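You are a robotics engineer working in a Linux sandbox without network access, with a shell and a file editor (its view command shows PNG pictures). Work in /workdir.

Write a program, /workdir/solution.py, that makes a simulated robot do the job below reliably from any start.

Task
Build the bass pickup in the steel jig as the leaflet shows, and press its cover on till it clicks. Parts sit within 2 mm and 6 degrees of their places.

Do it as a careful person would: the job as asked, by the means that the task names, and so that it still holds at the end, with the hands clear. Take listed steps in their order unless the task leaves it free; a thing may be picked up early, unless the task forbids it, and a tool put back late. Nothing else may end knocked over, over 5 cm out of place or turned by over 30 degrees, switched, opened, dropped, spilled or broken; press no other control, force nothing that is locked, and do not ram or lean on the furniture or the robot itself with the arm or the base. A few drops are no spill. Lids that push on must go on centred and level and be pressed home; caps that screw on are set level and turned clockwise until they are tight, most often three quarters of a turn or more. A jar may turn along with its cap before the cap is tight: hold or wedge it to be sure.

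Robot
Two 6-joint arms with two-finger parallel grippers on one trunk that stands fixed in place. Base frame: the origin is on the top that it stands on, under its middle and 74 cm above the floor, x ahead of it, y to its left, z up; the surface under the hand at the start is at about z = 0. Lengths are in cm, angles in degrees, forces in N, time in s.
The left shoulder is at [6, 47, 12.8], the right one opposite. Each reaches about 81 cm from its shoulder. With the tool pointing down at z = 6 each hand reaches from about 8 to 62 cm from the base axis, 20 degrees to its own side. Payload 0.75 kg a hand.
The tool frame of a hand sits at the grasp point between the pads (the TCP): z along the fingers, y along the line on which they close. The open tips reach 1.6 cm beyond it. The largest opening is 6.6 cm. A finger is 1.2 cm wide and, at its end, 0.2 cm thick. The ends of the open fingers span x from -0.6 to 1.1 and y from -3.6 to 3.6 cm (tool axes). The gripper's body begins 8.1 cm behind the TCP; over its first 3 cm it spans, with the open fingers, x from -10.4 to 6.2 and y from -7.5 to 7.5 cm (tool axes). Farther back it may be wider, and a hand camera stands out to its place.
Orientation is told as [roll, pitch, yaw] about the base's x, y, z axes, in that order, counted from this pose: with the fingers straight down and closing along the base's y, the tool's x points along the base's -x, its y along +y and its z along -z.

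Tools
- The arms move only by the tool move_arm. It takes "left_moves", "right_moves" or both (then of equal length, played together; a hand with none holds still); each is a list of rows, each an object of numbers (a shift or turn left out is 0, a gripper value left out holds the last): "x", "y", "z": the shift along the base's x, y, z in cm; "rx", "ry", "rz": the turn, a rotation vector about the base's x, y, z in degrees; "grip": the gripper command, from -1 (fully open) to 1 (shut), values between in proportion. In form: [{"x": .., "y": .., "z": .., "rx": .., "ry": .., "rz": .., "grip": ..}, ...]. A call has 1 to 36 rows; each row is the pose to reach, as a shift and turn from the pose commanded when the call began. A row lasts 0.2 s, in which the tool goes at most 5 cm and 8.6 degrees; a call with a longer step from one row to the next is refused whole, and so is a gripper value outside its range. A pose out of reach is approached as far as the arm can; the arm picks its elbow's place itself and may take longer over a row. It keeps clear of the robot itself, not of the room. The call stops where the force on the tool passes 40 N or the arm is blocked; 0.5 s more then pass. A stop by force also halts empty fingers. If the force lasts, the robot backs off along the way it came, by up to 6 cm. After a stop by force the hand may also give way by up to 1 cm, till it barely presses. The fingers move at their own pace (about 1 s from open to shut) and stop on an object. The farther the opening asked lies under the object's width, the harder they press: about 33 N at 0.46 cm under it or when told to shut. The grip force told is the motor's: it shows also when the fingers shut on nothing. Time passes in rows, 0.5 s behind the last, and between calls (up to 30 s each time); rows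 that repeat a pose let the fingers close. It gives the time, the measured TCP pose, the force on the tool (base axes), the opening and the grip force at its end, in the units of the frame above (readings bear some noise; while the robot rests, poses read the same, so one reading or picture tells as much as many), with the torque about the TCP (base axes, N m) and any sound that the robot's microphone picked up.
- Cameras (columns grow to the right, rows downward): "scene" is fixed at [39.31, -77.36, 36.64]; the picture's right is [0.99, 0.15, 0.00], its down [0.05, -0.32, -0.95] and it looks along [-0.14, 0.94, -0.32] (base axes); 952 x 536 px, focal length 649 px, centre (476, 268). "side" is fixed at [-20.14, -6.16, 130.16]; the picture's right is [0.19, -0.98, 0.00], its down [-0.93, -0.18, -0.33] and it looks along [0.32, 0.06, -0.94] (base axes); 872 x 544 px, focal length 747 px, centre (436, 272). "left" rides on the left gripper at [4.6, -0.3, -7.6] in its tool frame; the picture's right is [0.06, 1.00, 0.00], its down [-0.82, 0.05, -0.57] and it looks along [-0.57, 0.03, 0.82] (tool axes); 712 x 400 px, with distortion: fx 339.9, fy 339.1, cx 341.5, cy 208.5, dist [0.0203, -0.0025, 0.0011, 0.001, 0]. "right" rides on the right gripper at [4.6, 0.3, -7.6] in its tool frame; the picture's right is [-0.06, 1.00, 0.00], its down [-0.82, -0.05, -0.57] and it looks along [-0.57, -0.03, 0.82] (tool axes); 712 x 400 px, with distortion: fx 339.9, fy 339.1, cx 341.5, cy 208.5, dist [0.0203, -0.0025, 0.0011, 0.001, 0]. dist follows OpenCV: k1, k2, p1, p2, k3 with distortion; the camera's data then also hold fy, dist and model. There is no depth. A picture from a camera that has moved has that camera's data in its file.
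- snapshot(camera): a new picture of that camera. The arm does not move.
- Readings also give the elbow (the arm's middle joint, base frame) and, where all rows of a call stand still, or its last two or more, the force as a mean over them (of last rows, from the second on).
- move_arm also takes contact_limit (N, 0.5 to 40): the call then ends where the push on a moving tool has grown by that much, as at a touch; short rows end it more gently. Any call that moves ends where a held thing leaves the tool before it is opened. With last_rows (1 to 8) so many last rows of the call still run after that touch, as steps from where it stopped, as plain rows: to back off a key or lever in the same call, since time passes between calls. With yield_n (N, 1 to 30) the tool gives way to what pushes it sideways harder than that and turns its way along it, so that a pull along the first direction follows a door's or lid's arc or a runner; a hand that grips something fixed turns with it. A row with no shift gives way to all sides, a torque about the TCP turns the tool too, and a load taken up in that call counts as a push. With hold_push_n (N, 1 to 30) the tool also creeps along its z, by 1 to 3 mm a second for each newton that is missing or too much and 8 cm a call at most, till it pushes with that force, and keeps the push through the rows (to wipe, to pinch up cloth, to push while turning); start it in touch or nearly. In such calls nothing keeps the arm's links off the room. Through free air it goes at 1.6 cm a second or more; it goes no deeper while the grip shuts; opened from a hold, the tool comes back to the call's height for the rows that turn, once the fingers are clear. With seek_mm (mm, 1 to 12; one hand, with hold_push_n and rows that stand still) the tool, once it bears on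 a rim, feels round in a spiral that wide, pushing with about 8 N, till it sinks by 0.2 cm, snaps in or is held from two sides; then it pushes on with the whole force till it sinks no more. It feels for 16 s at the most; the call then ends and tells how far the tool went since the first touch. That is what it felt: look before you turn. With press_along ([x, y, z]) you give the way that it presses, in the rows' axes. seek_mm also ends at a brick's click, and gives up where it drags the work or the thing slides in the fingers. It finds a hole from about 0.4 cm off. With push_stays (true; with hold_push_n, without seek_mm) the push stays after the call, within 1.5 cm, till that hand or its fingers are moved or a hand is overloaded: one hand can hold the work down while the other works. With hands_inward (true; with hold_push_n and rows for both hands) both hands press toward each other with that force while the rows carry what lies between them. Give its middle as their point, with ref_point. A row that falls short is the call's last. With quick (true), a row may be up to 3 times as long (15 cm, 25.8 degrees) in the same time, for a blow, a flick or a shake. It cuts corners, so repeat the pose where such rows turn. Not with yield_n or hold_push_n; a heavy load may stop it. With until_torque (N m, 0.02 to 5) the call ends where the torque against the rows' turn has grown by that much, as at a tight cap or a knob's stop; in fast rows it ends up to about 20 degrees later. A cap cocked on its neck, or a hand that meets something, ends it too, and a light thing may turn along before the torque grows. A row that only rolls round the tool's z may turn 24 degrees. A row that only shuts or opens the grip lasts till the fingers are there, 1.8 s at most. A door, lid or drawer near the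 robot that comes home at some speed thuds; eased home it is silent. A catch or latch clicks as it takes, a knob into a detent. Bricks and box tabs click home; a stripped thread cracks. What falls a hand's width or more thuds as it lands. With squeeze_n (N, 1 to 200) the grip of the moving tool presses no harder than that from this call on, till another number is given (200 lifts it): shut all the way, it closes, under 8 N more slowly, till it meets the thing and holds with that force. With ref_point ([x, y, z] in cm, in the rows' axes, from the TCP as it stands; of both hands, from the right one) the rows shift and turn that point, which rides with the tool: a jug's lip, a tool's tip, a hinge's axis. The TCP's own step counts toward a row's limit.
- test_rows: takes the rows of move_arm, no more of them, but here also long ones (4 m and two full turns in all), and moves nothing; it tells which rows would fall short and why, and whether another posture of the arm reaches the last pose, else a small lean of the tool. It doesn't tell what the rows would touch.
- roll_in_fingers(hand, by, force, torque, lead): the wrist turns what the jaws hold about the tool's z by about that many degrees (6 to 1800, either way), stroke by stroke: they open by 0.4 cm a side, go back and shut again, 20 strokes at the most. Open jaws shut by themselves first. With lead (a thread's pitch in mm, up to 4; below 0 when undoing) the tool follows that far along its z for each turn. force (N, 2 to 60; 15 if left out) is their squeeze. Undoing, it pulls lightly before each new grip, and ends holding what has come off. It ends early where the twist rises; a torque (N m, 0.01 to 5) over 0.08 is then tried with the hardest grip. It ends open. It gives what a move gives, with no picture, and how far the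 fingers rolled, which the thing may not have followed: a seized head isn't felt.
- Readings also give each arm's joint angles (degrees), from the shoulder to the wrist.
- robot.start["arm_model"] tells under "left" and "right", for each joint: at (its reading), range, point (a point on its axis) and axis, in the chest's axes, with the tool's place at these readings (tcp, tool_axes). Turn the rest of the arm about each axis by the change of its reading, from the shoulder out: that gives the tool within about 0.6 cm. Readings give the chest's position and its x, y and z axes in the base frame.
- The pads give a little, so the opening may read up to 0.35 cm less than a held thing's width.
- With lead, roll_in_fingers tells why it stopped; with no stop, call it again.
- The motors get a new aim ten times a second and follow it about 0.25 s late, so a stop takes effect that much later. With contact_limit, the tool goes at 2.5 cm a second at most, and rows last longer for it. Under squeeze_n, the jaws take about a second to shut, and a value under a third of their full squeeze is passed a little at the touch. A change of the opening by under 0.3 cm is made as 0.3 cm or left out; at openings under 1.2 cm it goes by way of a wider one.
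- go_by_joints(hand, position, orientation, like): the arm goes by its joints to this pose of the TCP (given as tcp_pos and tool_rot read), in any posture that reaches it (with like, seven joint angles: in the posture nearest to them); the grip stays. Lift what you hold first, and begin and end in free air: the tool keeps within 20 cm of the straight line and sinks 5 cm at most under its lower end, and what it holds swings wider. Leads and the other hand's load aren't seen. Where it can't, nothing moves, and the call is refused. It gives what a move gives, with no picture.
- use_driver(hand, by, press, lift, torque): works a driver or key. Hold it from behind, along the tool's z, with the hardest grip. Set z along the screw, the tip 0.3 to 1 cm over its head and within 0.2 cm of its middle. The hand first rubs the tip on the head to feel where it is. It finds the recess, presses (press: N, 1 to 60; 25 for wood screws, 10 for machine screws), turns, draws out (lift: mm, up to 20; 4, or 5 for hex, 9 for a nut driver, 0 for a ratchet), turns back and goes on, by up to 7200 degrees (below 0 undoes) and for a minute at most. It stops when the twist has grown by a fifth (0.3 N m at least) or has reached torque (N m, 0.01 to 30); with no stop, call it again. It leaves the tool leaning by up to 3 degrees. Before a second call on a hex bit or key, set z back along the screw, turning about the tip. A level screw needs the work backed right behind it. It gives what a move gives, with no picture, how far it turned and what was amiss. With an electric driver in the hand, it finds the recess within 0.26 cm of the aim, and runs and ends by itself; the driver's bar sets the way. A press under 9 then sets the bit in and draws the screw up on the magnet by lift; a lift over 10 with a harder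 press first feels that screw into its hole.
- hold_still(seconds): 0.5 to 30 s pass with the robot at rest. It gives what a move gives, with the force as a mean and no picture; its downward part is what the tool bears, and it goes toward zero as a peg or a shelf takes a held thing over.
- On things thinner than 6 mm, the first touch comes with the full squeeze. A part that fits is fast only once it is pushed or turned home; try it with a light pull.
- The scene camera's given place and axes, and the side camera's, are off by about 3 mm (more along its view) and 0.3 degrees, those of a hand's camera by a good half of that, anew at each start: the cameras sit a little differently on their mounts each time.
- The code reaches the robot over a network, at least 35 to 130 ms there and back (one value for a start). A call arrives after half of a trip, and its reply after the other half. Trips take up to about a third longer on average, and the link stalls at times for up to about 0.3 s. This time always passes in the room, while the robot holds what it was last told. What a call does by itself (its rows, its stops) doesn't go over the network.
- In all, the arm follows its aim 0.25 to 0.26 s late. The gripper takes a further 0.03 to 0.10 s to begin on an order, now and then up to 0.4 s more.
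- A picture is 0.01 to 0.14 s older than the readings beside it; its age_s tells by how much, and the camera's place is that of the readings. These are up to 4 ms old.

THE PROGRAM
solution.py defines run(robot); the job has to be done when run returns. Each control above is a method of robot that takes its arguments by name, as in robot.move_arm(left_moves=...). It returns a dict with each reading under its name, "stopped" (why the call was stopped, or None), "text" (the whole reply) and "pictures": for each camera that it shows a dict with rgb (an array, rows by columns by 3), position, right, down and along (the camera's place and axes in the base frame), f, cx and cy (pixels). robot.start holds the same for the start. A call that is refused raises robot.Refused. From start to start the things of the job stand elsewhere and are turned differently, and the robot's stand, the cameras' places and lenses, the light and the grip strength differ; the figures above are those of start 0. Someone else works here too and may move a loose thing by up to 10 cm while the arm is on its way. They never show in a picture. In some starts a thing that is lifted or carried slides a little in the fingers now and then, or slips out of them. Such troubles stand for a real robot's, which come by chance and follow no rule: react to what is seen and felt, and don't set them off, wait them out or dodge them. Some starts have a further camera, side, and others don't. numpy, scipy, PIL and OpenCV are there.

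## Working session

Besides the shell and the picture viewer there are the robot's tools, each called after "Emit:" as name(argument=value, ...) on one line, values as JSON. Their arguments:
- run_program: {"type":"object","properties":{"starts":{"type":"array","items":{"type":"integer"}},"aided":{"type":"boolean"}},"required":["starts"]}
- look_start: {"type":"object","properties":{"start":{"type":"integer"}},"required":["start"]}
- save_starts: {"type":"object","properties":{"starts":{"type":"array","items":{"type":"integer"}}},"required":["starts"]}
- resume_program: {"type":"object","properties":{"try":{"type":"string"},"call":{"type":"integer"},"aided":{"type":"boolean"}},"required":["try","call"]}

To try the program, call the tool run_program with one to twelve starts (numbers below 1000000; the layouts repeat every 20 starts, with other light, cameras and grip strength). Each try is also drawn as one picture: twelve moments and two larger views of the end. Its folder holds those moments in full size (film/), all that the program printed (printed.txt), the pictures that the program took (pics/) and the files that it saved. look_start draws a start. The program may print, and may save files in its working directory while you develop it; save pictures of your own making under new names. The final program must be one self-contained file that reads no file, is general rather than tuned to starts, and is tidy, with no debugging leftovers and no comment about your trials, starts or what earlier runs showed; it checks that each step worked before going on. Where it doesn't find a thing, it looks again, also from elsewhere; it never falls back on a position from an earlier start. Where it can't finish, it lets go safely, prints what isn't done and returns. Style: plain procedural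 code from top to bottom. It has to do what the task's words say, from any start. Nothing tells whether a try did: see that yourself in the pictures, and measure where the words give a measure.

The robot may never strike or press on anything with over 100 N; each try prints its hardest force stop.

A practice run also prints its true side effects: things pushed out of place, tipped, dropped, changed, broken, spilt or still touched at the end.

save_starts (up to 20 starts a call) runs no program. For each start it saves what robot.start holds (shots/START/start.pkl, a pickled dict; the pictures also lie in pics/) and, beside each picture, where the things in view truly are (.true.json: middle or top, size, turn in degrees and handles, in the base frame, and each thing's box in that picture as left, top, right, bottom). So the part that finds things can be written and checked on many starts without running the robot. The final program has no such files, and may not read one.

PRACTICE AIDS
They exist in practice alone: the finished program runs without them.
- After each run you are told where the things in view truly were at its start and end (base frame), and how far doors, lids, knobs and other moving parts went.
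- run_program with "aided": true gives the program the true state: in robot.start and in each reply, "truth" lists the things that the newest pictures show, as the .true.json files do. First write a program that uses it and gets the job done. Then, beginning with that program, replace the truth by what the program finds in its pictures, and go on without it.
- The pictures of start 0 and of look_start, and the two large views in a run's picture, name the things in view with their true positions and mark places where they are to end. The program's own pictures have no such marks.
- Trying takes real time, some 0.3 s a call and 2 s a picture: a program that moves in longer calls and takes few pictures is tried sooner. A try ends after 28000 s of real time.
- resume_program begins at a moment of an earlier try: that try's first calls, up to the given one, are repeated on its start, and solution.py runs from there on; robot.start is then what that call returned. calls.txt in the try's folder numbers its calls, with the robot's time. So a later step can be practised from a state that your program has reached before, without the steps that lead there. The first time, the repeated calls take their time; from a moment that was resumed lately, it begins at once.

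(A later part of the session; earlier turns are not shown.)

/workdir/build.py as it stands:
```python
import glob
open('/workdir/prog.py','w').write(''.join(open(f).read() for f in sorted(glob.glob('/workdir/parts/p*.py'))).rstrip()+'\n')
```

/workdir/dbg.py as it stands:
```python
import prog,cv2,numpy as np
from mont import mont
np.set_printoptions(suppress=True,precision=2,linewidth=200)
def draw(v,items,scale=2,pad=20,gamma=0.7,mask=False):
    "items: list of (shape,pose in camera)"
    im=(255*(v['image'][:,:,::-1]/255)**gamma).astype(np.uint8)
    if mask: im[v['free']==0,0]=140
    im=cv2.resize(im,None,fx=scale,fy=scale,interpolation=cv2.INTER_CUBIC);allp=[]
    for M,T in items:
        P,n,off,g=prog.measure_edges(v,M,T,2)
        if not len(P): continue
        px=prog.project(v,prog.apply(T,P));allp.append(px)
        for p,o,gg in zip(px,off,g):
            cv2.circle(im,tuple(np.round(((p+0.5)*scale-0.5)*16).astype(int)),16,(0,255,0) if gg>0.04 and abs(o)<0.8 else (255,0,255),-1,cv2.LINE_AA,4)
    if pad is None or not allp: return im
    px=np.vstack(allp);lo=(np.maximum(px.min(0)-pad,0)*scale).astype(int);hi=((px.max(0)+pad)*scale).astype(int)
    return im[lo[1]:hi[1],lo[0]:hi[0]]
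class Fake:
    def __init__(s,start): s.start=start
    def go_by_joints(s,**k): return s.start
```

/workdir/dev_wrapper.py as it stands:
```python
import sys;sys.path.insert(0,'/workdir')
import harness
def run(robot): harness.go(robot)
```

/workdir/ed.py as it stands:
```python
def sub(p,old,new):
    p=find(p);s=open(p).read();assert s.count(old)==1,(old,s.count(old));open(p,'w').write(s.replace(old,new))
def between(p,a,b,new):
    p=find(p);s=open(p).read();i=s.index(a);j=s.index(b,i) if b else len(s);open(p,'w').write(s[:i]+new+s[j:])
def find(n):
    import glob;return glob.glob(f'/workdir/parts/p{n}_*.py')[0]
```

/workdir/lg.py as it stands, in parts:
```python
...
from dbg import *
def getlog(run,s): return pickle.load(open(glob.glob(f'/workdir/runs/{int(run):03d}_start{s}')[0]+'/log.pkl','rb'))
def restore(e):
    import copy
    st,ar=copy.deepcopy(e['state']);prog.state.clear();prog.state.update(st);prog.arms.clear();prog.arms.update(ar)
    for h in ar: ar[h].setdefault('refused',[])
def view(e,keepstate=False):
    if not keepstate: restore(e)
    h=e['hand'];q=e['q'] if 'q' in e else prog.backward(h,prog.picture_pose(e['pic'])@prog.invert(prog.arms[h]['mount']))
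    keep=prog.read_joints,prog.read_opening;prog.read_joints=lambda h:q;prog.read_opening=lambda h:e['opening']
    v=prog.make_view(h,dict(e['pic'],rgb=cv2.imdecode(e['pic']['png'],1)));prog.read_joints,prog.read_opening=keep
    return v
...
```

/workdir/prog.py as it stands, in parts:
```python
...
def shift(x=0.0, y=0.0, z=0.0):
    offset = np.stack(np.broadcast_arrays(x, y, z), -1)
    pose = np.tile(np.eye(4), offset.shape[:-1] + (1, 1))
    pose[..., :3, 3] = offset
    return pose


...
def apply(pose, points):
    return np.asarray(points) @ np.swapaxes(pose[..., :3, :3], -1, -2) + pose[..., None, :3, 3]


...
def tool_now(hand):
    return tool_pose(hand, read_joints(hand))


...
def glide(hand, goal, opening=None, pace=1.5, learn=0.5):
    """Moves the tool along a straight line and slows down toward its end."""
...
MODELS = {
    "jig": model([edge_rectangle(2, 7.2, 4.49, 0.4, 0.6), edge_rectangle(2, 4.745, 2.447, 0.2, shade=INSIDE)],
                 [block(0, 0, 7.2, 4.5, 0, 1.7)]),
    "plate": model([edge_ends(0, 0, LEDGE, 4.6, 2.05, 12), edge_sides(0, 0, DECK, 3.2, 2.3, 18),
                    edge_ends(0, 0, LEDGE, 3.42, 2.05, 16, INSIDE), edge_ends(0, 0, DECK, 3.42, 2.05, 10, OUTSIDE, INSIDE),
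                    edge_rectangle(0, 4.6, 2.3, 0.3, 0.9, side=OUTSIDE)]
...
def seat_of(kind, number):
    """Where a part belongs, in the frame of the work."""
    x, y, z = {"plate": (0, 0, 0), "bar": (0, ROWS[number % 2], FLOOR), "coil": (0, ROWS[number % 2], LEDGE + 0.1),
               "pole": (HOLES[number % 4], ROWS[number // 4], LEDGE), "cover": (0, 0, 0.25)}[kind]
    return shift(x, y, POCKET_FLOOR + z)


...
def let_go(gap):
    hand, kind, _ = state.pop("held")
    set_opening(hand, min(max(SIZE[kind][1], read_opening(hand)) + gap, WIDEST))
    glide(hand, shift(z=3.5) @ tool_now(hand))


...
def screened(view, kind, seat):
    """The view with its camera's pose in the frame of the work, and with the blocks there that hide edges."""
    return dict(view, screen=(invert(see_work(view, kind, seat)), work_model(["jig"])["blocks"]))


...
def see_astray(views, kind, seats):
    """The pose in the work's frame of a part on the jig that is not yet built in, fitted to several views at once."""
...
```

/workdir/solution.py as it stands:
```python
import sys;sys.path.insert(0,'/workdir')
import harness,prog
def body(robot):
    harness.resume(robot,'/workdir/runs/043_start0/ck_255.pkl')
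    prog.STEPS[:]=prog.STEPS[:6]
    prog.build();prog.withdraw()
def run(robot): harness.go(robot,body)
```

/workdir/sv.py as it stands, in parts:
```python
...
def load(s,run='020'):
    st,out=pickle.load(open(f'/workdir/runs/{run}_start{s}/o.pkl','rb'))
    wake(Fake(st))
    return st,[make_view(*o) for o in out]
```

```bash
cd /workdir; cat runs/044_start0/log.txt | cut -c1-260; python3 lg.py 44 0 0.7 0 1 2 3 4 5
```

```text
 521 #0 v-1 PART coil 1
 535 #7 v2  astray coil mm [ 1.6 13.6 20.4] deg [ 8.5 -0.1  0.1] sh 0.96/54 | est-true [-0.3  0.3 -0.8] tilt 9/0
 535 #7 v2  over jig coil [(array([28.46,  3.28,  2.68]), 90, 1, '| est-true [-0.3  0.3 -0.8] tilt 9/0')] [0]
 535 #7 v2 PART coil 1
 535 #7 v2 TROUBLE in plan_grasp neither hand can take the coil where it lies
 554 #13 v5  astray coil mm [-2.6  8.8 19.2] deg [-8.5 -1.8 -0.2] sh 0.90/124 | est-true [-0.  -0.1 -0.9] tilt 9/0
 554 #13 v5  over jig coil [(array([28.75,  2.86,  2.56]), 90, 1, '| est-true [-0.  -0.1 -0.9] tilt 9/0')] [0]
 554 #13 v5 PART coil 1
 554 #13 v5 TROUBLE in plan_grasp neither hand can take the coil where it lies
 572 #19 v8  astray coil mm [ 0.9 10.5 14.7] deg [ 2.6  7.  -0.6] sh 1.00/45 | est-true [-0.1  0.3 -1.4] tilt 7/0
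 572 #19 v8  over jig coil [(array([28.71,  3.3 ,  2.11]), 89, 1, '| est-true [-0.1  0.3 -1.4] tilt 7/0')] [0]
 572 #19 v8 PART coil 1
 572 #19 v8 TROUBLE in plan_grasp neither hand can take the coil where it lies
 590 #25 v11  astray coil mm [-3.1 13.7 20.4] deg [ 9.1 -0.4  0.1] sh 0.98/45 | est-true [-0.3 -0.2 -0.8] tilt 9/0
 590 #25 v11  over jig coil [(array([28.46,  2.82,  2.68]), 90, 1, '| est-true [-0.3 -0.2 -0.8] tilt 9/0')] [0]
 590 #25 v11 PART coil 1
 590 #25 v11 TROUBLE in plan_grasp neither hand can take the coil where it lies
```

View /workdir/tmp/v.png

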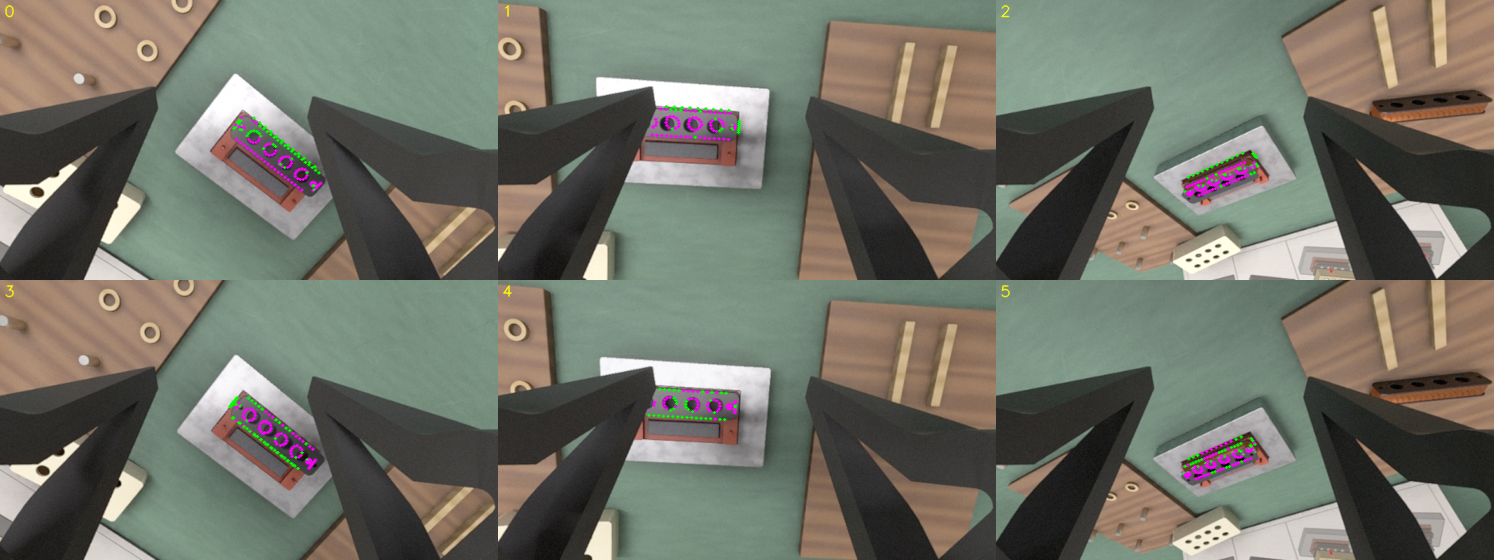

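```bash
cd /workdir; cat > t62.py <<'E'
from lg import *
import re,glob
P=prog;S=P.state
real=P.fit
for d in sorted(glob.glob('runs/043_start*'))+['runs/044_start0']:
    try: L=pickle.load(open(d+'/log.pkl','rb'))
    except Exception: continue
    for line in open(d+'/log.txt'):
        m=re.match(r'\s*\d+ #\d+ v(\d+)  astray (\w+)',line)
        if not m: continue
        k=int(m[1]);kind=m[2]
        if kind=='upright': continue
        restore(L[k]);seats=[P.seat_of(kind,n) for n in range(P.NEEDED[kind]) if (kind,n) not in S['built']]
        ks=[j for j in range(k-2,k+1) if L[j]['by']=='look_at']
        try: vs=[P.screened(view(L[j],True),kind,seats[0]) for j in ks]
        except P.Trouble as e: print(d,k,e);continue
        seen={}
        def f(*a,**kw):
            r=real(*a,**kw)
            if 'others' in kw: seen[tuple(np.round(vs[0]['screen'][0]@r['pose'],6).ravel())]=r
            return r
        P.fit=f
        r=P.see_astray(vs,kind,seats);P.fit=real
        if r is None: print(d[5:],k,kind,None);continue
        mm=seen[tuple(np.round(r,6).ravel())]
        print(d[5:],k,kind,len(vs),'share %.2f seen %.2f'%(mm['share'],mm['count']/len(vs)/len(P.MODELS[kind]['edges'])),line[line.find('|'):].strip())
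E
timeout 550 python3 t62.py
```

```text
043_start0 34 plate 3 share 0.83 seen 0.70 | est-true [-0.3  0.   0.1] tilt 0/0
043_start0 49 bar 3 share 0.93 seen 0.69 | est-true [-0.2  0.1  0. ] tilt 9/8
043_start0 64 bar 3 share 0.79 seen 0.50 | est-true [-0.2  0.1  0. ] tilt 26/29
043_start0 85 coil 3 share 0.94 seen 0.08 | est-true [-0.  -0.2 -0.7] tilt 9/0
043_start0 88 coil 3 share 0.93 seen 0.09 | est-true [-0.3  0.3 -0.8] tilt 9/0
043_start0 91 coil 3 share 0.85 seen 0.08 | est-true [-0.1 -0.3 -1.2] tilt 7/0
043_start1 28 plate 3 share 0.84 seen 0.67 | est-true [-0.  -0.   0.1] tilt 0/0
043_start1 34 plate 3 share 0.85 seen 0.67 | est-true [-0.  -0.   0.1] tilt 0/0
043_start1 37 plate 3 share 0.85 seen 0.67 | est-true [-0.  -0.   0.1] tilt 0/0
043_start1 40 plate 3 share 0.82 seen 0.67 | est-true [-0.  -0.   0.1] tilt 0/0
043_start3 28 plate 3 share 0.89 seen 0.59 | est-true [-0.4 -0.1  0.1] tilt 0/0
043_start3 42 bar 3 share 0.95 seen 0.63 | est-true [-0.3 -0.  -0.1] tilt 8/8
043_start3 57 bar 3 share 0.96 seen 0.59 | est-true [-0.4 -0.1 -0. ] tilt 5/6
043_start3 70 coil 3 share 0.83 seen 0.52 | est-true [-0.4 -0.1  0.1] tilt 21/21
043_start3 83 coil 3 share 0.89 seen 0.39 | est-true [-0.3 -0.1  0.1] tilt 19/20
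043_start5 34 plate 3 share 0.85 seen 0.73 | est-true [ 0.5 -0.5  0.1] tilt 1/0
043_start5 47 bar 3 share 0.97 seen 0.72 | est-true [ 0.6 -0.4 -0.1] tilt 7/8
043_start5 60 bar 3 share 0.93 seen 0.66 | est-true [ 0.6 -0.4 -0. ] tilt 27/26
043_start5 72 coil None
043_start5 79 coil 3 share 0.82 seen 0.64 | est-true [ 0.5 -0.5  0. ] tilt 13/15
043_start5 92 coil 3 share 0.82 seen 0.65 | est-true [ 0.5 -0.5  0. ] tilt 1/0
043_start7 34 plate 3 share 0.81 seen 0.56 | est-true [-0.5 -0.1  0.1] tilt 28/28
043_start7 48 bar 3 share 1.00 seen 0.50 | est-true [-0.5 -0.  -0.1] tilt 1/0
043_start7 55 bar 3 share 0.77 seen 0.67 | est-true [-0.7 -0.2  1.7] tilt 15/0
043_start7 62 bar 3 share 0.91 seen 0.70 | est-true [-0.6 -0.   0. ] tilt 5/5
043_start7 75 coil 3 share 0.88 seen 0.38 | est-true [-0.5  0.   0.1] tilt 25/25
043_start7 88 coil None
043_start7 93 coil None
043_start7 117 coil 3 share 1.00 seen 0.04 | est-true [-0.4 -0.2 -1.1] tilt 4/0
043_start7 120 coil None
043_start9 28 plate 3 share 0.84 seen 0.69 | est-true [-0.5  0.2  0.1] tilt 0/0
043_start9 42 bar 3 share 0.74 seen 0.62 | est-true [-0.3  0.1 -0.1] tilt 23/25
043_start9 55 bar 3 share 0.92 seen 0.67 | est-true [-0.4  0.1  0. ] tilt 16/17
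043_start9 69 coil 3 share 0.82 seen 0.59 | est-true [-0.4  0.2  0.1] tilt 17/17
043_start9 82 coil 3 share 0.82 seen 0.61 | est-true [-0.4  0.1  0.1] tilt 1/0
044_start0 2 coil 3 share 0.98 seen 0.08 | est-true [-0.3  0.3 -0.8] tilt 9/0
044_start0 5 coil 3 share 0.93 seen 0.09 | est-true [-0.  -0.1 -0.9] tilt 9/0
044_start0 8 coil 3 share 0.85 seen 0.09 | est-true [-0.1  0.3 -1.4] tilt 7/0
044_start0 11 coil 3 share 0.79 seen 0.17 | est-true [-0.3 -0.2 -0.8] tilt 9/0
```

```bash
cd /workdir; python3 - <<'E'
from ed import *
sub(7,"""        if match["share"] > 0.6 and np.median(coloured) > 0.6 \\
                and all(np.linalg.norm(apply(pose, [top]) - other) > 0.8 for other in built):""","""        if match["share"] > 0.6 and match["count"] > 0.28 * len(views) * len(MODELS[kind]["edges"]) \\
                and np.median(coloured) > 0.6 and all(np.linalg.norm(apply(pose, [top]) - other) > 0.8 for other in built):""")
E
python3 build.py
```

```text
(no output)
```

Emit:
resume_program(try="043_start0", call=255, aided=true)

```text
start 0: the program ran to its end; ended at 924 s after 175 calls; force stops 0; side effects: none; picture: runs/045_start0/film.png
truly, at the start (base frame, cm): base plate middle [40.8, 23.5, 1.8], turned -90.0 degrees; ferrite bar middle [22.2, 23.5, 2.0], turned -90.0 degrees; wound coil middle [37.5, 13.8, 1.2], turned 6.0 degrees; ferrite bar middle [26.8, 23.5, 2.0], turned -90.0 degrees; wound coil middle [22.9, 32.6, 1.5], turned -70.0 degrees; pole piece middle [40.9, -21.9, 1.8], turned 163.0 degrees; pole piece middle [17.4, -20.8, 0.9], turned 127.0 degrees; pole piece middle [16.8, -24.7, 0.9], turned 5.0 degrees; pole piece middle [18.6, -32.4, 0.9], turned 89.0 degrees; pole piece middle [42.5, -15.5, 1.8],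 turned -98.0 degrees; pole piece middle [35.4, -20.3, 1.8], turned 56.0 degrees; pole piece middle [34.4, -25.7, 1.8], turned -50.0 degrees; pole piece middle [34.0, -13.7, 1.8], turned -93.0 degrees; pickup cover middle [42.7, -8.5, 2.0], turned -91.0 degrees; pole board middle [32.8, -17.5, 0.7], turned -90.0 degrees; steel pickup jig middle [30.0, 3.0, 1.0], turned -90.0 degrees
truly, at the end (base frame, cm): base plate middle [30.0, 3.0, 2.6], turned -90.0 degrees; ferrite bar middle [31.2, 3.0, 2.4], turned -90.0 degrees; wound coil middle [28.8, 3.0, 3.5], turned 90.0 degrees; wound coil middle [33.0, 36.3, 1.1], turned 3.0 degrees; pole piece middle [40.9, -21.9, 1.8], turned 163.0 degrees; pole piece middle [17.4, -20.8, 0.9], turned 127.0 degrees; pole piece middle [16.8, -24.7, 0.9], turned 5.0 degrees; pole piece middle [18.6, -32.4, 0.9], turned 89.0 degrees; pole piece middle [42.5, -15.5, 1.8], turned -98.0 degrees; pole piece middle [35.4, -20.3, 1.8], turned 56.0 degrees; pole piece middle [34.4, -25.7, 1.8], turned -50.0 degrees; pole piece middle [34.0, -13.7, 1.8], turned -93.0 degrees; pickup cover middle [42.7, -8.5, 2.0], turned -91.0 degrees; coil board middle [32.0, 23.5, 0.8], turned -90.0 degrees; pole board middle [32.8, -17.5, 0.7], turned -90.0 degrees; steel pickup jig middle [30.0, 3.0, 1.0], turned -90.0 degrees
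the coil is not where it was
the coil is not where it was
the coil is not where it was
the coil is not where it was
the coil is not where it was
the coil is not where it was
the coil is not where it was
end t 924.1 real 271 built 4 calls 175 pics 47
```

```bash
cd /workdir; cat runs/045_start0/log.txt | cut -c1-200
```

```text
 521 #0 v-1 PART coil 1
 535 #7 v2  astray coil None sh 0.86/137 
 535 #7 v2  astray upright coil None sh 0.94/56 
 535 #7 v2  over jig coil [] [0]
 551 #13 v5  searched ('coil', 1) co[42.4 -8.5  2.1]0.95 po[ 16.4 -24.6   0.9]0.91 po[ 16.9 -20.7   0.9]0.91 po[ 18.1 -32.3   0.9]0.91 po[ 33.6 -13.7   1.8]0.94 po[ 42.1 -15.5   1.8]0.93 po[ 34.  -25.
 551 #13 v5 PART coil 1
 558 #16 v6   again 0.26 upright coil [31.18 23.98  2.17] sh 0.82/62 | est-true [-0.1  0.2  0.2] tilt 5/90
 562 #18 v7   again 0.13 upright coil [31.26 23.87  2.16] sh 0.92/56 | est-true [-0.   0.1  0.2] tilt 3/90
 569 #22 v7    settle mm [0.6 0.  0.4] [0.2 0.1 0. ]
 571 #23 v7  picked left w 1.24 pinch [0.02 0.   1.36] axis [ 0.  0. -1.] q [ 40.   7. 120.   7.  52. -78.]
 571 #23 v7  place upright coil [31. 38.] 0
 585 #27 v7    settle mm [-0.8  0.3 -1.1] [ 0.1  0.2 -0.2]
 589 #29 v7 PART coil 1
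 594 #31 v8   again inf coil [31.   38.    0.65] sh 0.52/119 | est-true [-0.1  1.8 -0.5] tilt 0/90
 600 #35 v10  looked about [31.   38.    0.65] co[42.4 -8.5  2.1]0.95 po[ 16.4 -24.6   0.9]0.91 po[ 16.9 -20.7   0.9]0.91 po[ 18.1 -32.3   0.9]0.91 po[ 33.6 -13.7   1.8]0.94 po[ 42.1 -15.5   1.8]0.93 
 600 #35 v10 TROUBLE in approach the coil is not where it was
 600 #35 v10 PART coil 1
 609 #39 v11   again 0.37 upright coil [30.96 36.25  1.74] sh 0.61/58 | est-true [-0.1  0.1  0.6] tilt 4/90
 613 #41 v12   again 0.61 upright coil [30.7  36.22  1.19] sh 0.64/66 | est-true [-0.4  0.   0.1] tilt 3/90
 615 #43 v13   again 0.14 upright coil [30.62 36.21  1.07] sh 0.62/66 | est-true [-0.5  0.  -0. ] tilt 2/90
 621 #46 v13    settle mm [-1.   0.2 -1. ] [0.1 0.3 0.1]
 622 #47 v13  picked left w 1.27 pinch [-0.09  0.    1.51] axis [-0.01  0.   -1.  ] q [  22.   -2.  134.    5.   51. -162.]
 622 #47 v13  place upright coil [31. 38.] 180
 631 #49 v13    settle mm [ 0.4  0.4 -0.1] [ 0.2 -0.2 -0.1]
 636 #51 v13 PART coil 1
 640 #53 v14   again inf coil [31.   38.    0.65] sh 0.36/127 | est-true [-0.4 -1.6 -0.5] tilt 0/90
 653 #59 v16  looked about [31.   38.    0.65] co[42.4 -8.5  2.1]0.95 po[ 16.4 -24.6   0.9]0.91 po[ 16.9 -20.7   0.9]0.91 po[ 18.1 -32.3   0.9]0.91 po[ 33.6 -13.7   1.8]0.94 po[ 42.1 -15.5   1.8]0.93 
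 653 #59 v16 TROUBLE in approach the coil is not where it was
 653 #59 v16 PART coil 1
 656 #61 v17   again 0.14 upright coil [31.61 39.71  0.83] sh 0.75/76 | est-true [ 0.2  0.1 -0.3] tilt 4/90
 660 #63 v18   again 0.19 upright coil [31.78 39.63  0.87] sh 0.65/74 | est-true [ 0.4  0.  -0.2] tilt 2/90
 665 #66 v18    settle mm [-0.8  0.1 -0.9] [0.  0.2 0. ]
 667 #67 v18  picked left w 1.27 pinch [0.08 0.   1.59] axis [-0.27  0.   -0.96] q [ 12.   9. 121.   7.  67.   7.]
 667 #67 v18  place upright coil [33. 40.] -30
 676 #69 v18    settle mm [-1.4 -0.9  1.1] [-0.3  0.1 -0.2]
 680 #71 v18 PART coil 1
 692 #75 v19   again inf coil [33.   40.    0.65] sh 0.50/138 | est-true [ 1.   1.1 -0.5] tilt 0/90
 702 #80 v21  looked about [33.   40.    0.65] co[42.4 -8.5  2.1]0.95 po[ 16.4 -24.6   0.9]0.91 po[ 16.9 -20.7   0.9]0.91 po[ 18.1 -32.3   0.9]0.91 po[ 33.6 -13.7   1.8]0.94 po[ 42.1 -15.5   1.8]0.93 
 702 #80 v21 TROUBLE in approach the coil is not where it was
 702 #80 v21 PART coil 1
 706 #82 v22   again 0.31 upright coil [32.34 38.83  0.82] sh 0.74/62 | est-true [ 0.3 -0.1 -0.3] tilt 4/90
 709 #84 v23   again 0.21 upright coil [32.4  38.83  0.61] sh 0.60/56 | est-true [ 0.4 -0.1 -0.5] tilt 5/90
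 715 #87 v23    settle mm [ 0.2  0.1 -1. ] [-0.  0.  0.]
 717 #88 v23  picked left w 1.27 pinch [-0.    0.    1.55] axis [ 0.14  0.   -0.99] q [ 16.  -7. 142.   2.  34. -14.]
 717 #88 v23  place upright coil [33. 38.] 0
 726 #90 v23    settle mm [ 0.3 -0.5  1.2] [-0.1  0.   0.1]
 730 #92 v23 PART coil 1
 735 #94 v24   again inf coil [33.   38.    0.65] sh 0.38/133 | est-true [ 0.4  1.3 -0.5] tilt 0/90
 741 #98 v26  looked about [33.   38.    0.65] co[42.4 -8.5  2.1]0.95 po[ 16.4 -24.6   0.9]0.91 po[ 16.9 -20.7   0.9]0.91 po[ 18.1 -32.3   0.9]0.91 po[ 33.6 -13.7   1.8]0.94 po[ 42.1 -15.5   1.8]0.93 
 741 #98 v26 TROUBLE in approach the coil is not where it was
 741 #98 v26 PART coil 1
 750 #102 v27   again 0.23 upright coil [32.56 36.89  0.92] sh 0.71/57 | est-true [-0.   0.2 -0.2] tilt 3/90
 754 #104 v28   again 0.08 upright coil [32.52 36.87  0.84] sh 0.68/56 | est-true [-0.1  0.2 -0.3] tilt 3/90
 762 #108 v28    settle mm [-0.2 -0.6 -0.3] [0.1 0.1 0.1]
 763 #109 v28  picked left w 1.27 pinch [-0.02  0.    1.48] axis [ 0.14  0.   -0.99] q [  19.    5.  126.    4.   58. -166.]
 763 #109 v28  place upright coil [33. 38.] 0
 784 #115 v28    settle mm [ 0.3 -0.5  0.3] [-0.3 -0.3 -0.2]
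 788 #117 v28 PART coil 1
 793 #119 v29   again inf coil [33.   38.    0.65] sh 0.45/107 | est-true [ 0.1  1.4 -0.5] tilt 0/90
 800 #123 v31  looked about [33.   38.    0.65] co[42.4 -8.5  2.1]0.95 po[ 16.4 -24.6   0.9]0.91 po[ 16.9 -20.7   0.9]0.91 po[ 18.1 -32.3   0.9]0.91 po[ 33.6 -13.7   1.8]0.94 po[ 42.1 -15.5   1.8]0.93
 800 #123 v31 TROUBLE in approach the coil is not where it was
 800 #123 v31 PART coil 1
 813 #129 v34  astray coil None sh 0.98/51 
 813 #129 v34  astray upright coil None sh 0.00/0 
 813 #129 v34  over jig coil [] [0]
 828 #135 v37  searched ('coil', 1) co[42.4 -8.5  2.1]0.95 po[ 16.4 -24.6   0.9]0.91 po[ 16.9 -20.7   0.9]0.91 po[ 18.1 -32.3   0.9]0.91 po[ 33.6 -13.7   1.8]0.94 po[ 42.1 -15.5   1.8]0.93 po[ 34.  -2
 828 #135 v37 PART coil 1
 839 #139 v38   again inf coil [32.89 35.78  0.79] sh 0.45/133 | est-true [-0.  -0.8 -0.3] tilt 7/90
 851 #145 v40  looked about [32.89 35.78  0.79] co[42.4 -8.5  2.1]0.95 po[ 16.4 -24.6   0.9]0.91 po[ 16.9 -20.7   0.9]0.91 po[ 18.1 -32.3   0.9]0.91 po[ 33.6 -13.7   1.8]0.94 po[ 42.1 -15.5   1.8]0.93
 851 #145 v40 TROUBLE in approach the coil is not where it was
 851 #145 v40 PART coil 1
 861 #149 v41   again 0.09 upright coil [32.84 36.68  1.52] sh 0.69/62 | est-true [-0.1  0.1  0.4] tilt 3/90
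 864 #151 v42   again 0.41 upright coil [32.91 36.64  1.12] sh 0.59/62 | est-true [0. 0. 0.] tilt 3/90
 867 #153 v43   again 0.16 upright coil [32.86 36.62  0.97] sh 0.59/56 | est-true [-0.   0.  -0.1] tilt 2/90
 873 #157 v43    settle mm [-0.4 -0.8  0.3] [0.  0.3 0. ]
 875 #158 v43  picked left w 1.27 pinch [-0.04  0.    1.42] axis [ 0.13  0.   -0.99] q [  19.    3.  127.    5.   55. -164.]
 875 #158 v43  place upright coil [33. 38.] 0
 892 #162 v43    settle mm [-0.4  0.1 -0.5] [ 0.2 -0.1 -0.2]
 896 #164 v43 PART coil 1
 909 #168 v44   again inf coil [33.   38.    0.65] sh 0.53/86 | est-true [ 0.   1.7 -0.5] tilt 0/90
 921 #174 v46  looked about [33.   38.    0.65] co[42.4 -8.5  2.1]0.95 po[ 16.4 -24.6   0.9]0.91 po[ 16.9 -20.7   0.9]0.91 po[ 18.1 -32.3   0.9]0.91 po[ 33.6 -13.7   1.8]0.94 po[ 42.1 -15.5   1.8]0.93
 921 #174 v46 TROUBLE in approach the coil is not where it was
```

```bash
cd /workdir; python3 - <<'E'
from ed import *
sub(7,"""    glide(hand, shift(z=3.5) @ tool_now(hand))
""","""    tool = tool_now(hand)
    glide(hand, tool @ shift(z=-3.5) if kind == "upright coil" else shift(z=3.5) @ tool)
""")
E
python3 build.py
```

```text
(no output)
```

Emit:
resume_program(try="043_start0", call=255, aided=true)

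```text
start 0: the program ran to its end; ended at 685 s after 80 calls; force stops 0; side effects: none; picture: runs/046_start0/film.png
truly, at the start (base frame, cm): base plate middle [40.8, 23.5, 1.8], turned -90.0 degrees; ferrite bar middle [22.2, 23.5, 2.0], turned -90.0 degrees; wound coil middle [37.5, 13.8, 1.2], turned 6.0 degrees; ferrite bar middle [26.8, 23.5, 2.0], turned -90.0 degrees; wound coil middle [22.9, 32.6, 1.5], turned -70.0 degrees; pole piece middle [40.9, -21.9, 1.8], turned 163.0 degrees; pole piece middle [17.4, -20.8, 0.9], turned 127.0 degrees; pole piece middle [16.8, -24.7, 0.9], turned 5.0 degrees; pole piece middle [18.6, -32.4, 0.9], turned 89.0 degrees; pole piece middle [42.5, -15.5, 1.8], turned -98.0 degrees; pole piece middle [35.4, -20.3, 1.8], turned 56.0 degrees; pole piece middle [34.4, -25.7, 1.8], turned -50.0 degrees; pole piece middle [34.0, -13.7, 1.8], turned -93.0 degrees; pickup cover middle [42.7, -8.5, 2.0], turned -91.0 degrees; pole board middle [32.8, -17.5, 0.7], turned -90.0 degrees; steel pickup jig middle [30.0, 3.0, 1.0], turned -90.0 degrees
truly, at the end (base frame, cm): base plate middle [30.0, 3.0, 2.6], turned -90.0 degrees; ferrite bar middle [31.2, 3.0, 2.4], turned -90.0 degrees; wound coil middle [28.9, 3.1, 3.5], turned 90.0 degrees; ferrite bar middle [28.9, 3.0, 2.4], turned -90.0 degrees; wound coil middle [31.2, 3.1, 3.5], turned -90.0 degrees; pole piece middle [40.9, -21.9, 1.8], turned 163.0 degrees; pole piece middle [17.4, -20.8, 0.9], turned 127.0 degrees; pole piece middle [16.8, -24.7, 0.9], turned 5.0 degrees; pole piece middle [18.6, -32.4, 0.9], turned 89.0 degrees; pole piece middle [42.5, -15.5, 1.8], turned -98.0 degrees; pole piece middle [35.4, -20.3, 1.8], turned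 56.0 degrees; pole piece middle [34.4, -25.7, 1.8], turned -50.0 degrees; pole piece middle [28.9, 0.4, 3.7], turned 178.0 degrees; pickup cover middle [42.7, -8.5, 2.0], turned -91.0 degrees; coil board middle [32.0, 23.5, 0.8], turned -90.0 degrees; pole board middle [32.8, -17.5, 0.7], turned -90.0 degrees
end t 685.0 real 120 built 6 calls 80 pics 22
```

```bash
cd /workdir; cat runs/046_start0/log.txt | cut -c1-170
```

```text
 521 #0 v-1 PART coil 1
 535 #7 v2  astray coil None sh 0.86/137 
 535 #7 v2  astray upright coil None sh 0.96/54 
 535 #7 v2  over jig coil [] [0]
 550 #13 v5  searched ('coil', 1) co[42.4 -8.5  2.1]0.95 po[ 16.4 -24.6   0.9]0.91 po[ 16.9 -20.7   0.9]0.91 po[ 18.1 -32.3   0.9]0.91 po[ 33.6 -13.7   1.8]0.94 po[ 42.1 
 550 #13 v5 PART coil 1
 558 #16 v6   again 0.40 upright coil [31.19 23.94  2.37] sh 0.70/62 | est-true [-0.1  0.1  0.4] tilt 5/90
 562 #18 v7   again 0.24 upright coil [31.17 23.76  2.21] sh 0.87/66 | est-true [-0.1 -0.   0.2] tilt 5/90
 568 #21 v7    settle mm [-0.6 -0.8 -0.6] [-0.2 -0.  -0. ]
 570 #22 v7  picked left w 1.24 pinch [-0.09  0.    1.47] axis [-0.  0. -1.] q [ 38.   8. 119.  10.  54. -81.]
 570 #22 v7  place upright coil [31. 38.] 0
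 584 #27 v7    settle mm [-1.7  0.5 -1.2] [ 0.1  0.4 -0.4]
 588 #29 v7 PART coil 1
 594 #31 v8   again 0.73 coil [30.87 37.28  0.68] sh 0.92/113 | est-true [-0. -0. -0.] tilt 2/0
 597 #33 v9   again 0.04 coil [30.9  37.31  0.66] sh 0.89/127 | est-true [-0.  0. -0.] tilt 2/0
 607 #39 v9    settle mm [-0.1 -0.5  0.5] [-0.2 -0.3  0.4]
 609 #40 v9  picked left w 2.14 pinch [-0.99  0.    0.85] axis [-0.  0. -1.] q [ 18.  -3. 137.   7.  47.  15.]
 617 #43 v10    held mm [-0.2  0.1  0.3] deg [0.5 0.1 0. ] sh 0.88/118 pinch [-0.97 -0.01  0.83] w 2.14
 617 #43 v10   aim side 0.15 h 1.63  work [ 0.  -0.1  0.4] off [0.4 0.1] sh 0.93/70 | est-true [-0.3  0.1  0.2] tilt 1/2 F [4.9, -6.9, 0.3]
 619 #45 v11    held mm [-0.  -0.   0.1] deg [ 0.1  0.1 -0. ] sh 0.84/118 pinch [-0.97 -0.    0.81] w 2.14
 619 #45 v11   aim side 0.14 h 1.21  work [ 0.  -0.1  0.4] off [0.5 0. ] sh 0.94/68 | est-true [-0.3  0.1  0.2] tilt 0/1 F [-0.7, 0.5, 3.9]
 622 #47 v11    settle mm [-0.4  0.3  0.6] [ 0.2  0.1 -0.1]
 622 #48 v12    held mm [ 0.   0.2 -0.1] deg [0.5 0.  0.1] sh 0.83/118 pinch [-0.97 -0.01  0.82] w 2.14
 622 #48 v12   aim side 0.05 h 1.13  work [-0.2 -0.2  0.4] off [ 0.6 -0. ] sh 0.95/62 | est-true [-0.2  0.1  0.1] tilt 1/1 F [3.5, -6.7, 1.2]
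 622 #48 v12    lift 0.48
 625 #50 v13    held mm [ 0.   0.1 -0. ] deg [ 0.3 -0.1 -0. ] sh 0.90/118 pinch [-0.97 -0.01  0.83] w 2.14
 625 #50 v13   aim side 0.05 h 0.54  work [-0.2 -0.3  0.4] off [ 0.6 -0. ] sh 0.89/61 | est-true [-0.2  0.1  0.1] tilt 1/1 F [0.8, -2.7, 4.0]
 625 #50 v13   lowered True 0.48
 631 #54 v14  seated coil mm [-0.5 -0.   0. ] deg [ 0.  -0.1  0. ] sh 0.91/148 | est-true [-0.3  0.1  0.1] tilt 0/0
 631 #54 v14 PART pole 0
 643 #58 v15   again 0.03 pole [ 33.61 -13.69   1.79] sh 0.00/0 | est-true [-0.4  0.  -0. ] tilt 0/0
 647 #60 v16   again 0.02 pole [ 33.62 -13.67   1.8 ] sh 0.00/0 | est-true [-0.4  0.  -0. ] tilt 0/0
 653 #63 v16    settle mm [-0.   0.3  0. ] [ 0.4 -0.2  0.1]
 654 #64 v16  picked right w 0.81 pinch [0.  0.  1.3] axis [-0.14  0.   -0.99] q [48. 27. 90.  4. 67. 44.]
 662 #67 v17    held mm [ 0.8  0.  -0. ] deg [0. 0. 0.] sh 0.82/45 pinch [-0.08 -0.    1.3 ] w 0.81
 662 #67 v17   aim side 2.40 h 2.55 top 0.82 0.08 work [-0.2 -0.7 -0.5] off [ 0.6 -0. ] sh 0.85/156 | est-true [-0.3  0.  -0.1] tilt 0/0 F [-4.2, -10.8, -3.3]
 666 #70 v18   aim side 0.08 h 1.63 top 0.86 -0.00 work [ 0.3  0.1 -0.1] off [ 0.5 -0. ] sh 0.73/121 | est-true [-0.3  0.1 -0.1] tilt 0/0 F [-1.9, -0.9, 2.9]
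 666 #70 v18    lift 0.20
 668 #72 v19   aim side 0.03 h 0.87 top 0.89 -0.01 work [ 0.7 -0.1 -0. ] off [ 0.5 -0. ] sh 0.81/117 | est-true [-0.3  0.1 -0. ] tilt 0/0 F [1.8, 4.2, 5.5]
 668 #72 v19   lowered True 0.85
 671 #74 v20   aim side 0.02 h 0.22 top 0.84 -0.01 work [ 0.6  0.  -0. ] off [ 0.5 -0. ] sh 0.74/113 | est-true [-0.3  0.1 -0.1] tilt 0/0 F [-0.4, 1.7, 6.8]
 671 #74 v20   lowered True 0.20
 678 #78 v21  hole [-2.7   1.18] True
```

```bash
cd /workdir; cp -r parts parts_c11; cp dev_wrapper.py solution.py
```

```text
(no output)
```

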